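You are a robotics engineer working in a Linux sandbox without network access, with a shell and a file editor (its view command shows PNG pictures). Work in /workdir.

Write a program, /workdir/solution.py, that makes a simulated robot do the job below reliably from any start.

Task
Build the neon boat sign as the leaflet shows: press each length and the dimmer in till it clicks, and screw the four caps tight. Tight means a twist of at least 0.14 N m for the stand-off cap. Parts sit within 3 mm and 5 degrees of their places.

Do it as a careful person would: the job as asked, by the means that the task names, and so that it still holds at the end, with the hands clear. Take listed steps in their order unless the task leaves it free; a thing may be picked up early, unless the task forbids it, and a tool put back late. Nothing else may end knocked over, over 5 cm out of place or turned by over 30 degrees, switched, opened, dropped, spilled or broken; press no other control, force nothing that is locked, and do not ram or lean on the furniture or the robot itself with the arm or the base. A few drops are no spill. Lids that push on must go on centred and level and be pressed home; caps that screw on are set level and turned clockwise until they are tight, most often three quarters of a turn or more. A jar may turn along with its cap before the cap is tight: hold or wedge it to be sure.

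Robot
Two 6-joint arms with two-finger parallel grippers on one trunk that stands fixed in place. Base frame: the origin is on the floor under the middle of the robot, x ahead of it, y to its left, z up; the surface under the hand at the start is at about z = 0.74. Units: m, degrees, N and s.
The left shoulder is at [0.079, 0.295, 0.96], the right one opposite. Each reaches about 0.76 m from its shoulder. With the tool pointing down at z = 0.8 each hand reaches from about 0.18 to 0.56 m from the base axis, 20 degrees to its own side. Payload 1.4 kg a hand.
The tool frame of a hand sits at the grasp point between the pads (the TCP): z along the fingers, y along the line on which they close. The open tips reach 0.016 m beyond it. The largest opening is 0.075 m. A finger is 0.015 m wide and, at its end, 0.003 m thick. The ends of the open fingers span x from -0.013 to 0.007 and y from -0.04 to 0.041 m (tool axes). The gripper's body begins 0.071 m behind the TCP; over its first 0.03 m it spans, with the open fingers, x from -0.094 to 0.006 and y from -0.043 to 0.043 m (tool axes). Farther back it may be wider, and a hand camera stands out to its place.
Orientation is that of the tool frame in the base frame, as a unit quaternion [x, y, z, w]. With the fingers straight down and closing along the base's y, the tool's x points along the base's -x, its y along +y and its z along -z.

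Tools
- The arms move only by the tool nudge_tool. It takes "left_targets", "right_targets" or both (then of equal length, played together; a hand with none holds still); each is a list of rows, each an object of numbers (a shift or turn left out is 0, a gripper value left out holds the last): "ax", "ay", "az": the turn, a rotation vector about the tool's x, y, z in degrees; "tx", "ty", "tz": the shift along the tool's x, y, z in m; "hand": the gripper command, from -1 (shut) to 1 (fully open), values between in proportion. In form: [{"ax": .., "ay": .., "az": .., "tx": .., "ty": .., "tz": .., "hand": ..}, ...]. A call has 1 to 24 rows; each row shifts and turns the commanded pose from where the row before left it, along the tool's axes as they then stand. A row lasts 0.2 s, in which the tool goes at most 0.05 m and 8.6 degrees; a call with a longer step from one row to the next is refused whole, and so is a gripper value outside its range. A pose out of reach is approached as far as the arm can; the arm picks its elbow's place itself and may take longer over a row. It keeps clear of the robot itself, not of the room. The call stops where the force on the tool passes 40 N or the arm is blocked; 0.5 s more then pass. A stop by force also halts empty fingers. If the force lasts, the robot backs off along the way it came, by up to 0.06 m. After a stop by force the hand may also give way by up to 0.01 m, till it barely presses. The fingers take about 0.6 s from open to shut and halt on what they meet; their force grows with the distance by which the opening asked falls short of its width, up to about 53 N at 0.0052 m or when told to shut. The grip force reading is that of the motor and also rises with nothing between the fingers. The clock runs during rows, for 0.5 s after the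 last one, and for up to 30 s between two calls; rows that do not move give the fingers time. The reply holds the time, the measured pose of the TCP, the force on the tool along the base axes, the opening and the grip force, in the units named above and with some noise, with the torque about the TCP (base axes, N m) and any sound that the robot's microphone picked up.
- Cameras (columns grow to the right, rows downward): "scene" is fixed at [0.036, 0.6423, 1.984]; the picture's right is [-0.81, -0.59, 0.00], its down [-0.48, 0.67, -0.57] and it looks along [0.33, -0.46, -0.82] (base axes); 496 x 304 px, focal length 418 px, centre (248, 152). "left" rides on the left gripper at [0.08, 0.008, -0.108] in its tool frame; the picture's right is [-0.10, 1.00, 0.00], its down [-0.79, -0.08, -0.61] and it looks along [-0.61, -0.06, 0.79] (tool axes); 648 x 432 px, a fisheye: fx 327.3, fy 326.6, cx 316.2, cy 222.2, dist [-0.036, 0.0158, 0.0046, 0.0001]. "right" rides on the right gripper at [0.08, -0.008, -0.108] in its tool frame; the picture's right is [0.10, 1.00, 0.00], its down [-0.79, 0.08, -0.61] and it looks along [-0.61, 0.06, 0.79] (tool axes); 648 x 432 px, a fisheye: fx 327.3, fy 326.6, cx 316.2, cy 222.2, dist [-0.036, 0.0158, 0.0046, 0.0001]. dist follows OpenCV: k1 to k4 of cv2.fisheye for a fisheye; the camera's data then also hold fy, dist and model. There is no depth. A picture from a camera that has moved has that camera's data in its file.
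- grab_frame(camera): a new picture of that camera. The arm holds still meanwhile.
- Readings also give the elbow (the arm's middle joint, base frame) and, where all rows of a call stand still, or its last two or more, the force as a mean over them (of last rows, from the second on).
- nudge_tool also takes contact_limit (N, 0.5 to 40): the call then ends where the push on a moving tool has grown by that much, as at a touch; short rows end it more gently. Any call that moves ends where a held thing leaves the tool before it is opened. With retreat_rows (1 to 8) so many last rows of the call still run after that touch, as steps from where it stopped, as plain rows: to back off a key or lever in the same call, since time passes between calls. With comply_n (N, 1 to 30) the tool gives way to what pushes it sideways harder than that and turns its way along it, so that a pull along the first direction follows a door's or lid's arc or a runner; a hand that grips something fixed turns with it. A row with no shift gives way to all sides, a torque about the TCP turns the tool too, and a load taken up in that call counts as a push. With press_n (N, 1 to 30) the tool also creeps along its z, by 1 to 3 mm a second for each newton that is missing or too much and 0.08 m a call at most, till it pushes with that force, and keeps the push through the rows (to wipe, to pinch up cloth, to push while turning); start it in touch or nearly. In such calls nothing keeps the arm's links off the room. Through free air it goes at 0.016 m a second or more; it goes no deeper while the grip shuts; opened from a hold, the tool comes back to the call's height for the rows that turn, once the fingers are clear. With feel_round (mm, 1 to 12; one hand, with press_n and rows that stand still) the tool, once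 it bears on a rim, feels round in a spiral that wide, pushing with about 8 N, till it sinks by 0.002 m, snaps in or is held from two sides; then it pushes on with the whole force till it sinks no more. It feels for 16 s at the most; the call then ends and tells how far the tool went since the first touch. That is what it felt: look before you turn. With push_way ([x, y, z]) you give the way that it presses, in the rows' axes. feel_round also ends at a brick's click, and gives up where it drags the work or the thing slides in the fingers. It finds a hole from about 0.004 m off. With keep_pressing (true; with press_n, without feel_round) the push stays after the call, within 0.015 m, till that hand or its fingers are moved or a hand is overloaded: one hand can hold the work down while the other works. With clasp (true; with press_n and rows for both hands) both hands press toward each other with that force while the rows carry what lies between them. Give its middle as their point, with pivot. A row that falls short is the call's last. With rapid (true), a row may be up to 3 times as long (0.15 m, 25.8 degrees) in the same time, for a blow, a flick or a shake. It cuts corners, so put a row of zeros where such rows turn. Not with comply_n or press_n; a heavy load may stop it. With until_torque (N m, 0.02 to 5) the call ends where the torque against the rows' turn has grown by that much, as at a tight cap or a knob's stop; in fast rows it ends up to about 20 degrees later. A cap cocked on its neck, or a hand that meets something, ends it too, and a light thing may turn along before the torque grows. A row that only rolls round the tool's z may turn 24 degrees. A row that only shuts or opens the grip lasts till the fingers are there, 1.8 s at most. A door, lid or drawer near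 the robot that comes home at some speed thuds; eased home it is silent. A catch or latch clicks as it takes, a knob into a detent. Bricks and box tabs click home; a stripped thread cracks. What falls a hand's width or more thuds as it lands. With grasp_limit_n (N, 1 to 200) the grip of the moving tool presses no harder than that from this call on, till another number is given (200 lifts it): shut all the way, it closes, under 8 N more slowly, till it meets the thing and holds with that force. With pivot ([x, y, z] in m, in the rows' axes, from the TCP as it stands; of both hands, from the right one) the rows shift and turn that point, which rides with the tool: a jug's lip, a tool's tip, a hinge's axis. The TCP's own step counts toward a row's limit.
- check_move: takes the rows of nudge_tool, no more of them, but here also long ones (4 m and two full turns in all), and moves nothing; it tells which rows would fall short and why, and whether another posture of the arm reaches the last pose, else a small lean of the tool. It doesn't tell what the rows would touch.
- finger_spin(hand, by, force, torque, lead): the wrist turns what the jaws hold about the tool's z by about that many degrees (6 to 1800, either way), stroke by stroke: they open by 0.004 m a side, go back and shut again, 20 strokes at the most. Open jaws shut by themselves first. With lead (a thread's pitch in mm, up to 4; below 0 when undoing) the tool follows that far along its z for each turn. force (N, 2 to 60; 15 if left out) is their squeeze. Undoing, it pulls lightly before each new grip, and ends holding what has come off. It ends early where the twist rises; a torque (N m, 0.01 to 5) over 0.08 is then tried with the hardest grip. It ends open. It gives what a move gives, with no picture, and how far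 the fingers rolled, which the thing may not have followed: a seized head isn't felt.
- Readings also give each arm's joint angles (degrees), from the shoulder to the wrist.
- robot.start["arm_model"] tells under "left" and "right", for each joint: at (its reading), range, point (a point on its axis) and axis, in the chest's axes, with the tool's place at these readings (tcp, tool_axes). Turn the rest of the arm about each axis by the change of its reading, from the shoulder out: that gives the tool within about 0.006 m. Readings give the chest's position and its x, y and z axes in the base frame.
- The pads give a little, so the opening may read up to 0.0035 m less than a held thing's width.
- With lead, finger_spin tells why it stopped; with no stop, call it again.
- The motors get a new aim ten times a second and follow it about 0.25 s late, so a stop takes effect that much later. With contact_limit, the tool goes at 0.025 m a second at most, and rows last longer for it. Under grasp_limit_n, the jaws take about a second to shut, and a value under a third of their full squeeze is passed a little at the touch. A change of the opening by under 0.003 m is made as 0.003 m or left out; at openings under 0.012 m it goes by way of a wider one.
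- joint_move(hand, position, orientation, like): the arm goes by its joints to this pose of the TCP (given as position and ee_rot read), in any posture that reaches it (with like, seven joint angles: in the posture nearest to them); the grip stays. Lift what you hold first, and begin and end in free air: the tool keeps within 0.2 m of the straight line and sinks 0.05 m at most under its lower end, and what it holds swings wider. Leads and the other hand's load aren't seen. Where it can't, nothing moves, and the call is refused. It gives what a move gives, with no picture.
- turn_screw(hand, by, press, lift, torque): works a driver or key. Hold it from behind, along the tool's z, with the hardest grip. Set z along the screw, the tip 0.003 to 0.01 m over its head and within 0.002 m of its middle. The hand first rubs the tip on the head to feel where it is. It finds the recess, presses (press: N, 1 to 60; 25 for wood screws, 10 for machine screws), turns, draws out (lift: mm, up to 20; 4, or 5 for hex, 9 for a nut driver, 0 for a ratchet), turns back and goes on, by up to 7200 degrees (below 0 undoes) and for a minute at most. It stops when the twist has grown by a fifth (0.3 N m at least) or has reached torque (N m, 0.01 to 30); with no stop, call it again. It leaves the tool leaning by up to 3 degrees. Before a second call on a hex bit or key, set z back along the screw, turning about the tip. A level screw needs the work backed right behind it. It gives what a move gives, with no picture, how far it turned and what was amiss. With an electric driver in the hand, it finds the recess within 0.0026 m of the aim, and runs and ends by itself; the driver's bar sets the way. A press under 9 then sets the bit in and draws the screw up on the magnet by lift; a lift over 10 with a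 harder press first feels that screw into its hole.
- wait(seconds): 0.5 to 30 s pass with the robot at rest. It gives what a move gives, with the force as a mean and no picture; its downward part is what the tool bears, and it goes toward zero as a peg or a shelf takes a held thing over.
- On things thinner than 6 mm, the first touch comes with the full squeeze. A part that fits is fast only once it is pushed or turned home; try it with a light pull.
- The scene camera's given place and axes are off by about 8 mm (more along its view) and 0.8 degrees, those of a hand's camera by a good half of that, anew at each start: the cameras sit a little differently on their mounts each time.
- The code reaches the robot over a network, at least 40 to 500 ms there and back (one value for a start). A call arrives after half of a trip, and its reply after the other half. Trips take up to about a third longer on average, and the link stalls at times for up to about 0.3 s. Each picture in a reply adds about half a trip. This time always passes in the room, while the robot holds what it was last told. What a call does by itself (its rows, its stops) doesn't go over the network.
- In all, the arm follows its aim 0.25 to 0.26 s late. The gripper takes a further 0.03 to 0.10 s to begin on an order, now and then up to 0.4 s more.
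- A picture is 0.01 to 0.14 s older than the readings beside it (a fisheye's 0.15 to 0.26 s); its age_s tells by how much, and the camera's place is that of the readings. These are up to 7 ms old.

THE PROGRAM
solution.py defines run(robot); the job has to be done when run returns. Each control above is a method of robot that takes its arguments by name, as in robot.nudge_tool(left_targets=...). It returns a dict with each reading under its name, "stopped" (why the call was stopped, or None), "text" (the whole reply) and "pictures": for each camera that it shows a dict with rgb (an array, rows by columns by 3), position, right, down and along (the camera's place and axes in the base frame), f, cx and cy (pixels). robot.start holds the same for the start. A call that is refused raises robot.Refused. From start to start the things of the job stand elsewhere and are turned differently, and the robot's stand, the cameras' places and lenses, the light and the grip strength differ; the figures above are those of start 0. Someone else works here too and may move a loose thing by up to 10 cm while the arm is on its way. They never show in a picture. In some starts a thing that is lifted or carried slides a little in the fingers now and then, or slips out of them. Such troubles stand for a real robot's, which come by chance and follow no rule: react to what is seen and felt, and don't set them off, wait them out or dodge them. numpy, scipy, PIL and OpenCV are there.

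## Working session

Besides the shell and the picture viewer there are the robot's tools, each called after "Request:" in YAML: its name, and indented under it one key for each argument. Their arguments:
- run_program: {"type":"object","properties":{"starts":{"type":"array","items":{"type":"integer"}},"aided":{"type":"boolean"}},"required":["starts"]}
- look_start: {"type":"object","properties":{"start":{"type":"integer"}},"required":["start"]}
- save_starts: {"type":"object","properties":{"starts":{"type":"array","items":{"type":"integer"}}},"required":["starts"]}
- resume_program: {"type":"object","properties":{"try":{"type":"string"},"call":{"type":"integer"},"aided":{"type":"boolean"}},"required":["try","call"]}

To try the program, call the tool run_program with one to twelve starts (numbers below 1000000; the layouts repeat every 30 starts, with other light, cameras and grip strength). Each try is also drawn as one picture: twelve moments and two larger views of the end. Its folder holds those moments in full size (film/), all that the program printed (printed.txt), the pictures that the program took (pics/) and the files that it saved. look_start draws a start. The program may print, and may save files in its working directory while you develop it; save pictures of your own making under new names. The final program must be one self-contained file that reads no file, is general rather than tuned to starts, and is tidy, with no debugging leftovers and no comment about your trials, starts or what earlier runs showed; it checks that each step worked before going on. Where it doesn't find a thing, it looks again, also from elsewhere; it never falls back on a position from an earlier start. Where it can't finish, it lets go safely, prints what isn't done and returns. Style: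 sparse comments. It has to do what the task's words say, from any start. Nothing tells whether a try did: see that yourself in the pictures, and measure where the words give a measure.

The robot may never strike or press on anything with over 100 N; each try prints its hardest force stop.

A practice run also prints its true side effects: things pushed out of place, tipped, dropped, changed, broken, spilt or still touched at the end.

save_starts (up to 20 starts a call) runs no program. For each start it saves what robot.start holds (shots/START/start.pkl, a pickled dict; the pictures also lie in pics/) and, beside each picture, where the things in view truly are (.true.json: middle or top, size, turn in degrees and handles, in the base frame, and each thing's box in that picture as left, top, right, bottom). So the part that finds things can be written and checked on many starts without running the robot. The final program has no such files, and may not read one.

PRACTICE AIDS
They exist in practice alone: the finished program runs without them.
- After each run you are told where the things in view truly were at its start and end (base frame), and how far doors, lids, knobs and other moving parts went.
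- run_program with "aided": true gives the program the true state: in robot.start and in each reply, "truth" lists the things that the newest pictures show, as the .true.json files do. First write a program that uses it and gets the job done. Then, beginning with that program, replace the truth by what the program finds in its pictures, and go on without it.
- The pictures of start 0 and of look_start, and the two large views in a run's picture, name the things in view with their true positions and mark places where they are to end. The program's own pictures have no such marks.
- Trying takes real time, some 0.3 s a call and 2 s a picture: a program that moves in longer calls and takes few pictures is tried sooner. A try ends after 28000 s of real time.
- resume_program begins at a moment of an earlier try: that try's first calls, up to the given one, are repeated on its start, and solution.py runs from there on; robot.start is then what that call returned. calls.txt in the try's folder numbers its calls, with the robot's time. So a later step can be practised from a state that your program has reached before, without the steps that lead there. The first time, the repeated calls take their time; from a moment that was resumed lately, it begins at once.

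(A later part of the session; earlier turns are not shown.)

```bash
cd /workdir; cat src/60_plan.py src/70_hands.py
```

```text
# ---------------------------------------------------------------- planning grasps

PITCHES = (-30, -15, 0, 12, 24, 33, 41, 47, 52)
PAD = np.array([(x, 0, z) for x, z in grid(np.arange(-20, 6.5, 0.5), np.arange(0, 16.1, 0.5)) if x > -4.5 - 0.9 * (16 - z)]) * MM
GAP = 0.0045  # between an open finger and the part
HOVER = 0.04
EASY_ROLL = 3.2  # the cost up to which a length is rolled where it lies
SPREAD = np.linspace(0.013, 0.063, 6)  # openings by which one finger draws a length from its side onto its foot


class Grasps:
    """Tool poses in a part's frame, before and after the fingers have squared it up, with openings and costs."""

    def __init__(self, shape, askew=False):
        rolls, skews = ((0, -10, 10, -20, 20), (0, -16, 16, -30, 30, -44, 44)) if askew else ((0,), (0,))
        pitches = PITCHES + ((28, 36, 38, 44) if askew and shape.radius < 0.04 else ())
        if len(shape.line) == 1:
            sites, headings, skews = np.zeros((15, 3)), np.arange(0, 180, 12), (0,)
            rolls = 0.7 * np.array(rolls)
        else:
            line = resample(shape.line, 0.002)
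            picks = np.unique(np.linspace(2, len(line) - 3, min(len(line) - 4, 25)).round().astype(int))
            sites, headings = line[picks], np.degrees(np.arctan2(*tangents(line)[picks, 1::-1].T))
        tips = (0.0025, 0.0058) if shape.radius < 0.04 else (0.0025,)
        site, about, pitch, roll, skew, tip = grid(range(len(sites)), (0, 180), pitches, rolls, skews, tips).T
        self.sites, headings, slant = sites[site.astype(int)], headings[site.astype(int)], np.sin(np.radians(abs(roll)))
        self.opening = (shape.width + 0.011 * np.sin(np.radians(abs(skew)))) / np.cos(np.radians(skew)) + 2 * GAP
        tip = np.maximum(tip, 0.0012 + ((self.opening - shape.width) / 2 + 0.0027) * slant)
        middles = {}
        for angle in pitches:
            pad = PAD @ (turn(1, -angle) @ DOWN).T
            middles[angle] = pad[pad[:, 2] < pad[:, 2].min() + 0.0065, 0].mean(), pad[:, 2].min()
        ahead, lowest = np.array([middles[angle] for angle in pitch]).T
        rise = (tip + shape.width / 2 * slant - 0.007) / np.cos(np.radians(roll)) - lowest
        centre = pose(turn(2, headings), self.sites + 0.007 * UP)
        hand = pose(turn(2, about)) @ pose(turn(1, -pitch) @ DOWN, np.c_[-ahead, 0 * rise, rise])
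        self.tools, self.squared = centre @ pose(turn(2, skew) @ turn(0, roll)) @ hand, centre @ hand
        off_centre = norm(self.sites - shape.line.mean(0))
        self.cost = (((pitch - 5) / 38) ** 2 + 2 * (pitch > 50) + (tip > 0.0055) + (skew / 14) ** 2 + (roll / 9) ** 2
                     + (off_centre / 0.06) ** 2 + grip_flaws(shape, self.sites))
        bite = shape.height - tip - shape.width * slant  # of the upper finger
        self.cost += 3 * (bite < 0.0045) + np.where((bite < 0.0028) & (shape.name == 'cap'), np.inf, 0)


def grip_flaws(shape, sites):
    """Costs for gripping in a tight bend or at the very end."""
    if len(shape.line) == 1:
        return 0
    line = resample(shape.line, 0.002)
    near = norm(sites[:, None] - line) < 0.008
    along = tangents(line)
    bend = np.array([angle_between(along[n][0], along[n][-1]) for n in near])
    return (bend / 40) ** 2 + 0.25 * (8 - near.sum(1)).clip(0) ** 1.5


grasps_for = functools.cache(Grasps)


@functools.cache
def touches_for(shape):
    """Poses in which one fingertip lies on a length's upper side, near its foot, and leaves it room to roll."""
    about, skew, pitch, roll, along = grid((0, 180), (0, -15, 15, -30, 30), (-15, 0, 12, 24), (0, 8, 16), (-0.3, 0, 0.3)).T
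    rot = turn(2, skew) @ turn(0, -roll) @ turn(2, about) @ turn(1, -pitch) @ DOWN
    points = apply(pose(rot), np.where(about[:, None, None], *(finger(FINGER_POINTS, side, SPREAD[0]) for side in (-1, 1))))
    flat, early, late = (points @ turn(0, -angle)[:, 2] for angle in (0, 20, 60))
    rows, corner = np.arange(len(rot)), early.argmin(1)
    clear = (flat.min(1) > flat[rows, corner] - 0.001) & (late.min(1) > late[rows, corner] - 0.001)
    spots = np.c_[along * shape.line[-1, 0], np.tile((0.0035, 0.012), (len(rot), 1))]
    cost = ((pitch - 5) / 38) ** 2 + (skew / 25) ** 2 + ((roll - 6) / 12) ** 2 + 2 * abs(along)
    return pose(rot, spots - points[rows, corner])[clear], cost[clear]


@functools.cache
def pokes_for(shape):
    """Poses, openings and costs for pressing a part about its middle: with shut fingertips, or one at each end of a chord."""
    sites = []
    for a, b in itertools.combinations_with_replacement(shape.line[1:-1], 2):
        span, off = norm(b - a), norm((a + b) / 2 - shape.centre)
        if off < 0.025 if span == 0 else off < 0.005 and shape.width + 0.008 < span < WIDE_OPEN + 0.003:
            headings = np.degrees(np.arctan2(*(b - a)[1::-1])) + np.array([90, 270]) if span else np.arange(0, 360, 20)
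            sites += [(*(a + b)[:2] / 2, heading, max(round(span - 0.003, 3), 0), off) for heading in headings]
    (x, y, heading, opening, off), pitch = np.repeat(sites, len(PITCHES), 0).T, np.tile(PITCHES, len(sites))
    hands = pose(turn(1, -np.array(PITCHES)) @ DOWN)
    hands[:, :3, 3] = [-p[p[:, 2] < p[:, 2].min() + 0.0005].mean(0) for p in apply(hands, fingers(0))]
    tools = flat_pose(x, y, shape.height, heading) @ np.tile(hands, (len(sites), 1, 1))
    return tools, opening, (pitch / 30) ** 2 + (off / 0.006) ** 2 + (opening / 0.06) ** 2


def weakness(arm, tools, wanted):
    """A cost for poses in which the arm cannot press hard."""
    cost, slants = np.zeros(wanted.shape), grid(*[(-0.25, 0, 0.25)] * 2, (-1,))
    most = arm.pushes(arm.sagged_joints(tools[wanted]), tools[wanted][:, :3, 3], slants)[1].max(-1)
    cost[wanted] = ((30 - most).clip(0) / 7) ** 2
    return cost


def strain(arm, tools, lift=HOVER):
    """A cost for joints near their limits and a hand near the body, at the poses or above them; infinite out of reach."""
    cost = 0
    for q in (arm.sagged_joints(tools), arm.sagged_joints(shifted(tools, lift * UP))):
        margin = np.nan_to_num(np.minimum(q - arm.low, arm.high - q), nan=-1)
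        near = np.sum((1 - margin / (12, 12, 28, 12, 12, 12)).clip(0) ** 2, -1)
        room = np.where(margin.min(-1) > 3, 1.0, 0.0)
        close = (room > 0) & (tools[..., 0, 3] < 0.36)
        room[close] = off_body(arm.hand, q[close])
        cost = np.maximum(cost, np.where(room > 0, 4 * near + (q[..., 5] / 130) ** 2 + (4 - room / 0.007).clip(0) ** 2, np.inf))
    return cost


def clearances(relief, arm, tools, openings, wanted):
    """The hand's clearance at the wanted poses, each with its opening."""
    room = np.full(wanted.shape, -1.0)
    openings = np.broadcast_to(openings, wanted.shape)
    for opening in np.unique(openings[wanted]):
        chosen = wanted & (openings == opening)
        room[chosen] = relief.clearance(arm, tools[chosen], opening)
    return room


def rate(relief, arm, tools, openings):
    cost = strain(arm, tools)
    return np.where(clearances(relief, arm, tools, openings, np.isfinite(cost)) > 0.0005, cost, np.inf)


def rate_seats(bench, relief, arm, place, holds):
    """For tool poses in the part's frame: the cost of seating it, the part's pose there, and how far short of home it stays."""
    shape = place.shape
    yaw, lean = grid(shape.turns, (0, -5, 5, -10, 10, -16, 16, -23, 23) if shape.on_side else (0,)).T
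    slope = np.sin(np.radians(lean))
    seats = bench.board @ place.seat @ pose(turn(2, yaw)) @ pose(turn(0, lean), np.c_[0 * slope, 3 * slope, 6 * abs(slope)] * MM)
    tools = seats @ holds[:, None]
    cost = strain(arm, tools) + 0.8 * (lean != 0) + (lean / 9) ** 2
    room = np.minimum(*(clearances(relief, arm, tools, shape.width + gap, np.isfinite(cost)) for gap in (0, 0.006)))
    short = (0.0008 - room).clip(0)
    cost = np.where(short < 0.0075, cost + (short > 0) + (short / 0.004) ** 2 + weakness(arm, tools, short < 0.0075), np.inf)
    best = cost.argmin(1)
    rows = np.arange(len(holds))
    return cost[rows, best], seats[best], short[rows, best]


def lever(shape, sites):
    """A cost for grips far from a part's middle, which tilt it when it is pressed."""
    off = norm(sites - shape.centre)
    return (off ** 2 - off.min() ** 2) / 0.014 ** 2


def repeats(failed, arm, holds):
    """A cost for holds like those that have failed."""
    gaps = [untwist(inv(move.hold) @ holds) / np.repeat((0.02, 0.4), 3) for move in failed if move.arm is arm]
    return sum(1.5 * np.exp(-norm(gap) ** 2) for gap in gaps)


def diverse(cost, grasps, count):
    """Indices of cheap grasps that differ from one another."""
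    chosen, cost = [], cost.copy()
    while len(chosen) < count and np.isfinite(cost.min()):
        chosen.append(cost.argmin())
        alike = np.einsum('ij,nij->n', grasps.tools[chosen[-1], :3, :3], grasps.tools[:, :3, :3]) > 2.9
        cost[alike] += 1.5
        cost[chosen[-1]] = np.inf
    return chosen


def set_down(shape, hold):
    """The tool's pose, from a spot on the table, at which the held part or a finger meets the table."""
    points = np.r_[shape.points, apply(hold, fingers(shape.width + 0.003))]
    return shifted(hold, -points[:, 2].min() * UP)


class Move:
    """What an arm is to do with a part: 'seat' it, 'roll' it onto its foot, 'carry' it to a spot on the table,
    or press it home, by a 'poke' or a 'regrip'."""

    def __init__(self, kind, cost, arm, thing, hold, squared=None, opening=0, spot=None):
        self.kind, self.cost, self.arm, self.thing = kind, cost, arm, thing
        self.hold, self.squared, self.opening, self.spot = hold, squared, opening, spot
        self.origin = thing and thing.pose[:3, 3]


def cheapest(moves):
    return min((move for move in moves if move and np.isfinite(move.cost)), key=lambda move: move.cost, default=None)


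def plan_press(bench, arms, place, failed):
    """Plans how to press a part that lies loose in its place; each kind of move that has failed counts against it."""
    shape, relief, moves = place.shape, Relief(bench), []
    grasps = grasps_for(shape)
    kinds = {'poke': pokes_for(shape), 'regrip': (grasps.tools, grasps.opening - 0.002, grasps.cost + lever(shape, grasps.sites) + 3)}
    for arm, (kind, (holds, openings, cost)) in itertools.product(arms, kinds.items()):
        tools = bench.board @ place.seat @ holds
        cost = cost + rate(relief, arm, shifted(tools, (kind == 'poke') * MM * UP), openings) + repeats(failed, arm, holds)
        cost += weakness(arm, tools, np.isfinite(cost)) + sum(1.5 + (move.arm is arm) for move in failed if move.kind == kind)
        moves.append(Move(kind, cost.min(), arm, None, holds[cost.argmin()], opening=openings[cost.argmin()]))
    return cheapest(moves)


class Planner:
    """Plans the next move that brings a loose part to its place."""

    def __init__(self, bench, arms, thing, place, failed=()):
        self.bench, self.arms, self.thing, self.place, self.failed = bench, arms, thing, place, failed
        self.relief, self.emptied = Relief(bench), Relief(bench, thing)
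        self.final = grasps_for(place.shape)
        self.seat_costs = {arm: self.final.cost + self.seating(arm) for arm in arms}

    def seating(self, arm):
        cost = rate_seats(self.bench, self.relief, arm, self.place, self.final.tools)[0]
        return cost + lever(self.place.shape, self.final.sites)

    def best(self):
        if self.thing.shape is not self.place.shape:
            roll = self.roll(self.thing.pose)
            return roll if roll and roll.cost < EASY_ROLL else self.carry(False) or roll
        direct = None if is_raised(self.thing.pose) else cheapest(map(self.direct, self.arms))
        if direct and direct.cost < min(cost.min() for cost in self.seat_costs.values()) + 3.5:
            return direct
        return cheapest([direct, self.carry(True)]) or self.carry(False)

    def direct(self, arm):
        cost = rate(self.relief, arm, self.thing.pose @ self.final.tools, self.final.opening)
        cost += self.seat_costs[arm] + repeats(self.failed, arm, self.final.tools)
        best = cost.argmin()
        return Move('seat', cost[best], arm, self.thing, self.final.tools[best], self.final.squared[best], self.final.opening[best])

    def roll(self, lies):
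        shape = self.thing.shape
        swept = apply(lies, shape.line[:, None] + np.outer(np.arange(0, 0.026, 0.004), (0, 1, 0)))
        if self.emptied.room_below(self.emptied.fine, swept.reshape(-1, 3)) < -0.002 or not self.bench.is_on_table(swept):
            return None
        holds, cost = touches_for(shape)
        tools, moves = shifted(lies @ holds, -0.003 * UP), []
        cost = cost + sum(1.5 for move in self.failed if move.kind == 'roll' and norm(move.origin - lies[:3, 3]) < 0.05)
        for arm in self.arms:
            cramped = (0.27 - norm(tools[:, :2, 3] - arm_root(arm.hand)[:2])).clip(0)  # there the shoulder presses askew
            costs = cost + (cramped / 0.04) ** 2 + strain(arm, tools) + repeats(self.failed, arm, holds)
            for opening in np.arange(SPREAD[0], SPREAD[-1] + 0.006, 0.005):
                costs[clearances(self.emptied, arm, tools, opening, np.isfinite(costs)) < 0] = np.inf
            moves.append(Move('roll', costs.min(), arm, self.thing, holds[costs.argmin()], opening=SPREAD[0]))
        return cheapest(moves)

    def rolls_easily(self, lies):
        roll = self.roll(lies)
        return roll and roll.cost < EASY_ROLL - 1

    def carry(self, last):
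        """A move on the table: the last one before seating, or else one toward a handier spot."""
        shape, (spots, crowded) = self.thing.shape, self.bench.free_spots(self.thing.shape, self.thing)
        finals = [(arm, i) for arm in self.arms for i in diverse(self.seat_costs[arm], self.final, 4)]
        if not finals or not len(spots):
            return None
        if last:
            after = np.array([self.seat_costs[arm][i] + strain(arm, spots @ self.final.tools[i]) for arm, i in finals])
        else:
            root = arm_root(min(finals, key=lambda f: self.seat_costs[f[0]][f[1]])[0].hand)
            after = (abs(norm(spots[:, :2, 3] - root[:2]) - 0.36)[None] / 0.05) ** 1.5
        worth = after.min(0) + crowded + 2 * norm(spots[:, :2, 3] - self.thing.pose[:2, 3])
        order = np.argsort(worth)[:np.isfinite(worth).sum()]
        spots, worth, follow = spots[order], worth[order], after.argmin(0)[order]
        grasps, options = grasps_for(shape, True), []
        for arm in self.arms:
            picks = rate(self.relief, arm, self.thing.pose @ grasps.tools, grasps.opening)
            picks += grasps.cost + repeats(self.failed, arm, grasps.tools)
            for index in diverse(picks, grasps, 4):
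                hold = set_down(shape, grasps.squared[index])
                cost = picks[index] + worth + strain(arm, spots @ hold)
                options += [(cost[s], arm, index, hold, s) for s in np.argsort(cost)[:150] if np.isfinite(cost[s])]
        for cost, arm, index, hold, s in sorted(options, key=lambda o: o[0]):
            checks = [(arm, hold)] + [(a, self.final.tools[i]) for a, i in finals[follow[s]:follow[s] + last]]
            if (all(self.emptied.clearance(a, shifted(spots[s] @ h, MM * UP), shape.width + 0.01) > 0 for a, h in checks)
                    and (shape is shape.upright or self.rolls_easily(spots[s]))):
                return Move('carry', cost + 2.5, arm, self.thing, grasps.tools[index], grasps.squared[index],
                            grasps.opening[index], spots[s])
        return None
# ---------------------------------------------------------------- getting about and looking

HOME = np.array([0.0, 5, 5, 75, 0, 0])
GAZE = unit(np.array([0, -0.2, 1]))  # toward the free part of a hand's picture
VIEW_ANGLES = grid(np.arange(-90, 91, 15), np.arange(-30, 46, 7.5), np.arange(-24, 25, 12))


class Cell:
    """Both arms at the bench."""

    def __init__(self, robot):
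        self.robot, self.arms = robot, {hand: Arm(robot, hand) for hand in SIDE}
        self.calibration = Calibration(self.arms)
        self.bench = Bench(self.calibration)
        self.busy, self.held, self.grasp, self.first_grasp = self.arms['left'], None, None, None
        self.board_in_doubt, self.misses, self.random = False, [], np.random.default_rng(0)

    @property
    def clicked(self):
        return any(arm.clicked for arm in self.arms.values())

    def listen_anew(self):
        for arm in self.arms.values():
            arm.clicked = False

    def load(self, tools):
        return apply(tools @ inv(self.grasp), self.held.shape.points[::7])

    def route(self, arm, goal):
        """A joint path that keeps the hand and its load off the things on the table, and off the robot."""
        def room(q):
            tools = arm.tool_at(q)
            below = relief.clearance(arm, tools, arm.width)
            if self.held:
                below = np.minimum(below, relief.room_below(relief.fine, self.load(tools)))
            return np.c_[below, off_body(arm.hand, q) + 0.01]

        relief = Relief(self.bench)
        ends = np.array([arm.q, goal])
        first, last = np.minimum(room(ends) - 0.004, 0.03)
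        for drawn in sorted(grid(*[(0, 0.2, 0.5, 1)] * 2), key=sum):
            needs = (first, np.minimum(np.maximum(first, last) + 0.03 * drawn.any(), 0.03), last)
            path = np.r_[ends[:1], ends + drawn[:, None] * (HOME - ends) * (0, 1, 1, 1, 1, 0), ends[1:]]
            if all(np.all(room(np.linspace(a, b, int(abs(b - a).max() / 2) + 2)) > need) for a, b, need in zip(path, path[1:], needs)):
                break
        return [b for a, b in zip(path, path[1:]) if abs(b - a).max() > 0.01] or [goal]

    def park(self, arm):
        parked = HOME + (60 * SIDE[arm.hand], 0, 0, 0, 0, 0)
        if abs(arm.q - parked).max() > 5:
            arm.glide(self.route(arm, parked))

    def travel(self, arm, tools, opening=None):
        """Goes to the first of the poses and on through the others, with the other arm out of the way."""
        goals = arm.joints(np.array(tools))
        if np.isnan(goals).any():
            raise Trouble('a pose is out of reach')
        self.busy = arm
        for other in self.arms.values():
            if other is not arm:
                self.park(other)
        arm.glide([*self.route(arm, goals[0]), *goals[1:]], opening)

    def view(self, arm, point, distance, wish=(0, -10, 0), room=0.04, rate_eyes=None):
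        """Takes a picture of a point, with the tool's heading, pitch and roll near those wished for."""
        point = np.array(point, float)
        away = point - arm_root(arm.hand)
        heading, pitch, roll = VIEW_ANGLES.T
        rot = turn(2, np.degrees(np.arctan2(away[1], away[0])) + heading) @ turn(1, -pitch) @ turn(0, roll) @ DOWN @ arm.mount[:3, :3]
        eyes = point - distance * rot @ GAZE
        tools = pose(rot, eyes) @ inv(arm.mount)
        cost = strain(arm, tools, 0) + norm((VIEW_ANGLES - wish) / (45, 20, 20)) ** 2 + (rate_eyes(eyes) if rate_eyes else 0)
        hidden = np.all(abs(np.linspace(eyes, point, 12)) < np.add(BASE_CORNER, 0.02), -1).any(0)
        cost[hidden | (clearances(Relief(self.bench), arm, tools, WIDE_OPEN, np.isfinite(cost)) < room)] = np.inf
        with contextlib.suppress(Trouble):
            if np.isfinite(cost.min()):
                self.travel(arm, [tools[cost.argmin()]], None if self.held else WIDE_OPEN)
                return arm.look()
        return None

    def nearest_arm(self, point):
        return self.arms['left' if point[1] > 0 else 'right']

    def survey(self):
        """Looks over the table, and calibrates each camera on its fingers and each arm on the board."""
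        pictures = []
        for arm in self.arms.values():
            side = SIDE[arm.hand]
            spots = ((0.36, 0.55), (0.6, 0.55), (0.6, 0.27), (0.33, 0.25), (0.3, 0), (0.47, 0))
            own = [p for p in (self.view(arm, (x, side * y, TABLE_Z), 0.37) for x, y in spots) if p]
            self.find_mount(arm, own)
            self.calibrate(arm, own)
            pictures += own
        for picture in pictures:
            picture.place(self.arms[picture.hand].tool_at(picture.q))
            self.bench.note(picture)

    def find_mount(self, arm, pictures):
        """Finds the camera on the hand; if the fingers do not stand out, it looks at them over more of the table."""
        for x, y in grid((0.55, 0.45, 0.65), (0.45, 0.3, 0.6)):
            mount = fit_mount(arm.hand, pictures) if pictures else None
            if mount is not None:
                arm.mount = mount
                for picture in pictures:
                    picture.set_mount(mount)
                return
            pictures += filter(None, [self.view(arm, (x, SIDE[arm.hand] * y, TABLE_Z), 0.2)])
        raise Trouble('the %s camera does not show the fingers' % arm.hand)

    def add_board_view(self, picture):
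        """Finds the board near where it is expected, or else anywhere."""
        picture.place(self.arms[picture.hand].tool_at(picture.q))
        fit = self.calibration.views and find_board_near(picture, self.bench.places, [self.bench.board])
        fit = fit or search_board(picture, self.bench.places)
        if fit:
            self.calibration.add(picture, fit)
        return bool(fit)

    def board_views(self, arm):
        for heading, x, y in grid((0, 40), (0.45, 0.38, 0.52), (-0.05, -0.18, 0.08)):
            picture = self.view(arm, (x, y, TABLE_Z), 0.34, (SIDE[arm.hand] * heading, -10, 0))
            if picture:
                yield picture
        raise Trouble('the board is nowhere to be seen')

    def find_board_again(self, arm):
        for picture in self.board_views(arm):
            fit = search_board(picture, self.bench.places)
            closer = fit and self.view(arm, fit.pose[:3, 3], 0.25)
            fit = closer and find_board_near(closer, self.bench.places, [fit.pose])
            if fit:
                self.calibration.move_board(fit.pose)
                self.board_in_doubt = False
                self.bench.note(picture)
                return

    def calibrate(self, arm, pictures):
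        side = SIDE[arm.hand]
        if not sum(self.add_board_view(p) for p in pictures[:-4:-1]):
            any(map(self.add_board_view, self.board_views(arm)))
        wishes = (((0, 0), (-50, 0, 0)), ((0.05, 0.05), (0, 25, 20)), ((0.03, -0.07), (0, 20, -20)),
                  ((-0.06, -0.04), (50, -10, 0)), ((-0.05, 0.07), (0, -15, 0)), ((0.02, 0.08), (70, 5, 0)))
        for (x, y), wish in wishes:
            picture = self.view(arm, self.bench.board[:3, 3] + (x, side * y, 0), 0.22, wish)
            if picture:
                self.add_board_view(picture)
```

```bash
cd /workdir; cat src/80_work.py
```

```text
# ---------------------------------------------------------------- picking and placing

GRIP_FORCE = 45
IN_GRIP = (0.0012, 0.0008, 0.0012, 1.5, 1.5, 2.5)
SLID, CAP_SLID = (0.006, 0.004, 0.006, 10, 10, 5), (0.003, 0.003, 0.003, 3, 3, 1)


def way_out(tool):
    """Upward along the plane of the pads."""
    closing = tool[:3, 1]
    return unit(UP - closing * closing[2])


def fingertips(arm):
    return apply(arm.tool, (0, 0, 0.014))


def least_share(thing):
    """How much of a loose part's outline has to show."""
    return 0.5 if thing.shape.name == 'cap' else 0.55 if is_raised(thing.pose) else 0.7


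class Handler(Cell):
    """Moves loose parts about."""

    def widest_opening(self, arm, tool, least):
        relief = Relief(self.bench)
        room = relief.clearance(arm, tool, least)
        for extra in (0.012, 0.008, 0.004):
            if all(relief.clearance(arm, tool, least + e) >= min(room, 0.001) for e in np.arange(0.002, extra + 0.003, 0.002)):
                return least + extra
        return least

    def confirm(self, thing, picture, fit):
        """Brings a part's pose up to date; if the fit does not show it, the part has to be found anew."""
        log('  spot',picture.number,thing.shape.name,fit.count,'%.2f'%fit.share,'sd %.1f'%(1000*np.sqrt(np.trace(fit.covariance[:2,:2]))),untwist(inv(thing.pose)@fit.pose)*S6) #dbg
        raised = is_raised(thing.pose)
        if fit.share < least_share(thing) or np.sqrt(np.trace(fit.covariance[:2, :2])) > (0.01 if raised else 0.0065):
            self.misses.append(thing.pose[:3, 3])
            self.bench.forget(thing)
            self.bench.note(picture)
            raise Trouble('the %s does not lie where it was seen' % thing.shape.name)
        thing.pose, thing.distance = settled(fit.pose), norm(fit.pose[:3, 3] - picture.camera[:3, 3])

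    def find_foot(self, thing, contrary):
        """Looks at a length on its side from beside it, to tell its sharp-edged foot from its rounded top."""
        def rate_eyes(eyes):
            x, y, z = apply(inv(thing.pose), eyes).T
            return ((np.degrees(np.arctan2(abs(y), z)) - 43) / 6) ** 2 + (x / 0.12) ** 2

        middle = thing.pose[:3, 3]
        views = (self.view(self.nearest_arm(middle), middle, distance, room=0.02, rate_eyes=rate_eyes)
                 for distance in max(0.13 + thing.shape.radius, 0.18) + np.array([0, 0.04, 0.09]))
        picture = next(filter(None, views), None)
        if picture:
            facing = apply(inv(thing.pose), picture.camera[:3, 3])[1] > 0
            _, (_, toward), (_, away) = fit_resting(picture, thing.shape, thing.pose @ pose(turn(2, 0 if facing else 180)), WIDE)
            log('  FOOT',picture.number,'eye',apply(inv(thing.pose),picture.camera[:3,3])*1000,[round(float(f.misfit*f.visible),1) for f in (toward,away)],contrary) #dbg
            fit = toward if shows_crease(picture, thing.shape, toward.pose) != contrary else away
            fit.share = max(toward.share, away.share)
            self.confirm(thing, picture, fit)
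        thing.foot_known = True

    def overlook(self, arm, thing, tool):
        """Looks at a part from a little behind a pose of the hand; gives the picture and the part's pose as this arm sees it."""
        expected = thing.pose
        overlooks = np.r_[tool @ pose(None, np.outer((0.09, 0.07, 0.05), -UP)), [shifted(tool, HOVER * UP)]]
        self.travel(arm, [overlooks[np.isfinite(strain(arm, overlooks, 0)).argmax()]], WIDE_OPEN)
        picture = arm.look()
        ways = fit_resting(picture, thing.shape, expected, WIDE)
        log('  ways',[round(float(f.misfit*f.visible),1) for _,f in ways]) #dbg
        shape, fit = likeliest(ways)
        self.confirm(thing, picture, fit)
        if shape is not thing.shape:
            thing.shape, thing.foot_known = shape, False
            raise Trouble('the %s rests on another side than expected' % shape.name)
        lies = pose(expected[:3, :3], fit.pose[:3, 3]) if shape.name == 'cap' else ways[shape is not shape.upright][1].pose
        thing.pose = settled(lies)
        return picture, lies

    def approach(self, move):
        """Brings the hand to just over a part, by two pictures; gives the part's pose as this arm sees it."""
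        arm, thing, shape, planned = move.arm, move.thing, move.thing.shape, move.thing.pose
        first, lies = self.overlook(arm, thing, planned @ move.hold)
        if norm(apply(planned, shape.line) - apply(thing.pose, shape.line)).max() > 0.012:
            raise Trouble('the %s has moved' % shape.name)
        tool = lies @ move.hold
        opening = move.opening if move.kind == 'roll' else self.widest_opening(arm, thing.pose @ move.hold, move.opening)
        way = way_out(tool)
        arm.glide(arm.joints(np.array([shifted(tool, 0.04 * way), arm.near(tool, 0.02 * way)])), opening)
        if is_raised(lies):
            fit = fit_shape([first, arm.look()], shape, lies, (0.006, 0.006, 0.006, 5, 5, 3), (12, 8, 5, 3))
        else:
            fit = fit_shape([arm.look()], shape, lies, (0.003, 0.003, 0.0015, 0.3, 0.3, 2), (8, 5, 3))
        log('  close',fit.count,'%.2f'%fit.share,untwist(inv(lies)@fit.pose)*S6,'open',opening,'z %.1f'%(1000*(fit.pose[2,3]-TABLE_Z))) #dbg
        if fit.share < 0.75 * least_share(thing):
            raise Trouble('the %s has moved' % shape.name)
        return fit.pose

    def roll_over(self, move):
        """Sets one fingertip on a length that lies on its side and spreads the fingers, which tips it onto its foot."""
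        arm, thing = move.arm, move.thing
        lies = self.approach(move)
        touch = lies @ move.hold
        arm.settle(arm.raised(touch, 0.006), arm.aiming_weights([fingertips(arm)]), 2)
        arm.sink_to(touch, 0.003 + 0.025 * jacobian(arm.hand, arm.q)[2, 1] ** 2)
        log('  touch miss',apply(inv(lies),arm.tool[:3,3])*1000-move.hold[:3,3]*1000,'F',arm.force) #dbg
        self.bench.remove(thing)
        thing = Thing(thing.shape.upright, thing.pose @ pose(None, (0, 0.0135, 0)))
        self.bench.things.append(thing)
        arm.send(np.linspace(arm.aim, arm.aim + arm.nod(arm.q, 0.005), len(SPREAD))[1:], SPREAD[1:])
        log('  drag miss',apply(inv(lies),arm.tool[:3,3])*1000-move.hold[:3,3]*1000,'F',arm.force,'w',arm.width) #dbg
        arm.glide(arm.joints(np.array([shifted(touch, height * UP) for height in (0.015, HOVER)])))
        self.overlook(arm, thing, shifted(touch, lies[:3, 1] * 0.012))
        log('  ROLLED') #dbg

    def close_on(self, arm, tool, shape, leeway):
        """Comes down around a part and grips it; gives how far the hand was off along its pads."""
        arm.ease(tool)
        arm.settle(tool, tries=3)
        log('  grip miss',arm.miss(tool)*S6) #dbg
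        miss = arm.miss(tool)[:3]
        if max(abs(miss @ tool[:3, 1]), 1.4 * -miss[2], norm(miss) / 2) > leeway:
            raise Trouble('the fingers do not get round the %s' % shape.name)
        along_pads = untwist(inv(tool) @ arm.tool) * (1, 0, 1, 0, 1, 0)
        arm.grip(0, grasp_limit_n=GRIP_FORCE)
        if not self.fills_grip(arm, shape):
            raise Trouble('the fingers have missed the %s' % shape.name)
        return twist(along_pads)

    def take(self, move):
        arm, thing = move.arm, move.thing
        tool = self.approach(move) @ move.hold
        self.grasp = self.first_grasp = move.squared @ self.close_on(arm, tool, thing.shape, 0.009 if is_raised(thing.pose) else 0.006)
        self.bench.remove(thing)
        self.held = thing
        arm.glide(arm.joints(np.array([shifted(arm.tool, HOVER * UP)])))
        self.check_hold(arm, arm.look())

    def fills_grip(self, arm, shape):
        return max(shape.width - 0.011, 0.003) < arm.width < shape.width + 0.004

    def check_hold(self, arm, picture):
        """Finds how the part sits in the fingers; gives its pose and its shape as squashed by them."""
        def attempt(scale, spreads, reaches):
            shape = held.squashed(self.grasp, scale)
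            return fit_shape([picture], shape, arm.tool @ inv(self.first_grasp), spreads, reaches,
                             apply(self.grasp, (0, 0, 0.012)), arm.tool @ inv(self.grasp)), shape

        def doubt(attempted):
            return 4 * attempted[0].misfit * attempted[0].visible + attempted[0].surprise

        held = self.held.shape
        if not self.fills_grip(arm, held):
            raise Trouble('the %s has slipped out' % held.name)
        squash = (arm.width + 0.0008) / held.width
        scales = (1,) if held.name == 'cap' else (1, 0.96, 0.92) if squash > 0.85 else squash + np.array([0, -0.04, 0.04])
        wide = CAP_SLID if held.name == 'cap' else SLID
        SHOTS[-1].update(held=held.name,grasp=self.grasp,first=self.first_grasp,side=held is not held.upright) #dbg
        best = min((attempt(s, IN_GRIP, r) for s in scales for r in ((4, 3, 3), (10, 6, 4, 3, 3))), key=doubt)
        slid = min((attempt(s, wide, (18, 14, 10, 6, 4, 3, 3)) for s in scales), key=doubt)
        log('  hold',picture.number,'w %.1f'%(arm.width*1000),best[0].count,'%.2f %.2f'%(best[0].share,slid[0].share),'doubt %.0f %.0f'%(doubt(best),doubt(slid)),untwist(self.first_grasp@inv(arm.tool)@best[0].pose)*S6) #dbg
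        better = slid[0].share > max(best[0].share + 0.08, 0.65 * (held.name == 'cap')) or best[0].surprise > 40
        if better and doubt(slid) < doubt(best) - 40:
            log('  SLID',untwist(self.first_grasp@inv(arm.tool)@slid[0].pose)*S6) #dbg
            best, self.first_grasp = slid, inv(slid[0].pose) @ arm.tool
        self.grasp = inv(best[0].pose) @ arm.tool
        return best[0].pose, best[1]

    def back_out(self, arm):
        tool, way = arm.tool, way_out(arm.tool)
        arm.ease(shifted(tool, 0.008 * way))
        arm.glide(arm.joints(np.array([shifted(tool, 0.016 * way), shifted(tool, 0.016 * way + 0.026 * UP)])))

    def let_go(self, arm, opening):
        self.held = None
        arm.grip(opening)
        self.back_out(arm)

    def put(self, arm, spot):
        thing = self.held
        tool = spot @ set_down(thing.shape, self.grasp)
        self.travel(arm, [shifted(tool, HOVER * UP), arm.near(tool, 0.016 * UP)])
        self.check_hold(arm, arm.look())
        tool = spot @ set_down(thing.shape, self.grasp)
        arm.ease(shifted(tool, -0.006 * UP))
        log('  put miss',arm.miss(tool)*S6,'F',arm.force) #dbg
        if arm.miss(tool)[2] < -0.008:
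            raise Trouble('something is in the way of the %s' % thing.shape.name)
        lies = arm.tool @ inv(self.grasp)
        thing.pose, thing.distance, thing.foot_known = flat_pose(*lies[:2, 3], TABLE_Z, yaw_of(lies)), 0.6, False
        self.bench.things.append(thing)
        self.let_go(arm, thing.shape.width + 0.012)

    def set_aside(self, arm):
        """Puts what the hand holds on a free spot of the table."""
        shape = self.held.shape
        spots, crowded = self.bench.free_spots(shape)
        tools = spots @ set_down(shape, self.grasp)
        cost = crowded + strain(arm, tools) + 3 * norm(tools[:, :3, 3] - arm.tool[:3, 3]) + self.random.random(len(tools)) / 2
        best = np.argsort(cost)[:min(np.isfinite(cost).sum(), 300)]
        best = best[Relief(self.bench).clearance(arm, shifted(tools[best], 0.004 * UP), shape.width + 0.012) > 0]
        if not len(best):
            raise Trouble('there is no room for the %s' % shape.name)
        self.put(arm, spots[best[0]])


# ---------------------------------------------------------------- fitting parts to the board

PRESSES, HARD_ENOUGH = (14, 22, 30, 37, MOST_PUSH), 32  # N
ENTRY = 0.007  # how far over its seat a part meets the clips' lead-ins
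ON_TOP = 0.008  # and how far over it the part rests on the clips
NUDGES = (0, -0.0017, 0.0017, -0.0032, 0.0032)


def key_points(place):
    """Where a part has to go in: at its ends and its clips."""
    return np.r_[place.shape.line[[0, -1]], np.c_[place.clips, np.zeros(len(place.clips))]]


def line_of_sight(arm, board):
    """The way from the camera to the fingertips, in the board's axes, for each metre over the ground."""
    ray = (fingertips(arm) - apply(arm.tool, arm.mount[:3, 3])) @ board[:3, :3]
    return ray / norm(ray[:2])


class Fitter(Handler):
    def sight(self, arm, board):
        """Finds the held part and the board in one picture; gives the board's pose as this arm sees it."""
        picture = arm.look()
        held = [self.check_hold(arm, picture)] if self.held else []
        SHOTS[-1].update(board=board,states=[p.state for p in self.bench.places]) #dbg
        fit = fit_board(picture, self.bench.places, board, (0.004, 0.004, 0.003, 1, 1, 1), (8, 5, 3, 3), held)
        log('  board',picture.number,fit.count,'%.2f'%fit.share,untwist(inv(board)@fit.pose)*S6,'sd',np.sqrt(np.diag(fit.covariance))[:3]*1000) #dbg
        if fit.share < 0.45:
            self.board_in_doubt = True
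            raise Trouble('the board is not where it was')
        return fit.pose

    def come_over(self, arm, tool, above, opening=None):
        """Goes to a pose above one on the board, and notes if the board has shifted."""
        board = self.bench.board
        self.travel(arm, [shifted(board @ tool, HOVER * UP), above], opening)
        seen = self.sight(arm, board)
        if norm((seen @ tool - board @ tool)[:2, 3]) > 0.003:
            log('  BOARD SHIFTED') #dbg
            self.calibration.move_board(seen)
        return seen

    def hover(self, arm, seat):
        """The pose from which the shoulder lowers the held part into the lead-ins, just clear of the clips."""
        entry = shifted(seat @ self.grasp, ENTRY * UP)
        lowest = apply(arm.raised(entry, 0.01) @ inv(self.grasp), self.held.shape.points)[:, 2].min()
        return arm.raised(entry, 0.01 + seat[2, 3] - SEAT_HEIGHT + CLIP_HEIGHT + 0.005 - lowest)

    def line_up(self, arm, place, board, seat):
        weights = arm.aiming_weights(apply(arm.tool @ inv(self.grasp), key_points(place)))
        arm.settle(self.hover(arm, board @ seat), weights, 2.5, 2)
        board = self.sight(arm, board)
        arm.settle(self.hover(arm, board @ seat), weights, 1.5, 5)
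        log('  hover miss',arm.miss(self.hover(arm, board@seat))*S6,'worst %.1f'%abs(weights@arm.miss(self.hover(arm, board@seat))).max()) #dbg
        return board

    def gauge(self, arm, place, board, seat):
        """Looks how far the held part's ends and clip points are from their places; gives the board's pose too."""
        points = key_points(place)
        if self.clicked:
            return board, 0 * points
        board = self.sight(arm, board)
        off = apply(inv(board) @ arm.tool @ inv(self.grasp), points) - apply(seat, points)
        log('  off',off.T.ravel()*1000,'F',arm.force,true_of(self.robot,place.shape.name)) #dbg
        return board, off

    def press(self, arm, middle):
        """Presses harder and harder till the click, at last leaning over beyond the part's middle; then eases off."""
        rest, beyond = arm.aim, middle + 0.8 * (middle - fingertips(arm)) * (1, 1, 0)
        with contextlib.suppress(Trouble):
            for force in PRESSES:
                if self.clicked or not arm.push(middle, force) or norm(arm.force) > HARD_ENOUGH:
                    break
            if not self.clicked and norm(beyond - middle) > 0.004:
                arm.push(beyond, force)
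        arm.jump(rest)

    def note_click(self, place):
        if self.clicked and place.shape.name != 'cap':
            place.state = 'seated'
        self.listen_anew()

    def bring(self, arm, place):
        """Carries the held part over its place; gives the board's pose, and the part's pose on the board."""
        cost, seat, short = (a[0] for a in rate_seats(self.bench, Relief(self.bench), arm, place, self.grasp[None]))
        if not np.isfinite(cost):
            raise Trouble('the %s cannot be seated from this grip' % place.shape.name)
        above, seat = arm.raised(shifted(seat @ self.grasp, ENTRY * UP), 0.016), inv(self.bench.board) @ seat
        self.listen_anew()
        return self.come_over(arm, seat @ self.grasp, above), seat, short

    def leave(self, arm, place, board):
        place.state, place.turned = 'loose', 0
        self.let_go(arm, self.widest_opening(arm, self.bench.board @ inv(board) @ arm.tool, place.shape.width + 0.006))
        self.note_click(place)
        log('  end',self.robot.time) #dbg

    def seat(self, arm, places):
        """Lowers the held part into the first place that it fits, and presses it in."""
        place, nudges = places[0], [0, *NUDGES]
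        board, seat, short = self.bring(arm, place)
        for attempt, nudge in enumerate(nudges):
            ray = line_of_sight(arm, board)
            aimed = shifted(seat, nudge * ray * (1, 1, 0))
            board = self.line_up(arm, place, board, aimed)
            if place.shape.name == 'wave' and arm.width < 0.009 and len(places) > 1:  # it fills the grip only over its own place
                log('  WRONG TWIN') #dbg
                self.held.misfits.append(place)
                return self.seat(arm, places[1:])
            arm.sink_to(board @ seat @ self.grasp, -0.003)
            board, off = self.gauge(arm, place, board, seat)
            if not self.clicked and off[:, 2].mean() < max(0.007, short + 0.0025):
                self.press(arm, apply(board @ seat, place.shape.centre))
                log('  PRESSED',place.shape.name,self.clicked,'short %.1f'%(short*1000)) #dbg
                board, off = self.gauge(arm, place, board, seat)
            if off[:, 2].max() < 0.006:
                return self.leave(arm, place, board)
            if attempt == 0:  # heights and distances along the line of sight err together
                nudges[1] = np.clip((off[:, 2].mean() - ON_TOP) / ray[2], -0.003, 0.003)
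            arm.sink_to(self.hover(arm, board @ aimed), 0)
        raise Trouble('the %s does not go into its place' % place.shape.name)

    def press_again(self, move, place):
        """Presses a part that lies loose between its clips: with the fingertips on its top, or with a new grip."""
        arm, tool = move.arm, place.seat @ move.hold
        log('TOP',place.shape.name,arm.hand,move.kind,move.opening,move.hold[:3,3]*1000,'cost %.1f'%move.cost,'tilt %.0f'%angle_between(tool[:3,2],-UP),'t',self.robot.time,'call',self.robot.count) #dbg
        board = self.come_over(arm, tool, arm.near(self.bench.board @ tool, 0.02 * UP), move.opening)
        if move.kind == 'poke':
            arm.settle(arm.raised(shifted(board @ tool, 0.002 * UP), 0.008), arm.aiming_weights([fingertips(arm)]), 2)
            arm.sink_to(board @ tool, 0.002)
        else:
            arm.settle(arm.near(board @ tool, 0.02 * UP), tries=2)
            self.close_on(arm, shifted(board @ tool, MM * UP), place.shape, 0.006)
        log('  touch',(apply(inv(board),arm.tool[:3,3])-tool[:3,3])*1000,'F',arm.force) #dbg
        self.press(arm, fingertips(arm) if move.kind == 'poke' else apply(board @ place.seat, place.shape.centre))
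        log('  PRESSED',place.shape.name,self.clicked) #dbg
        if move.kind == 'regrip':
            arm.grip(move.opening)
        self.back_out(arm)
        self.note_click(place)
        if place.state != 'seated':
            raise Trouble('the %s does not click' % place.shape.name)
```

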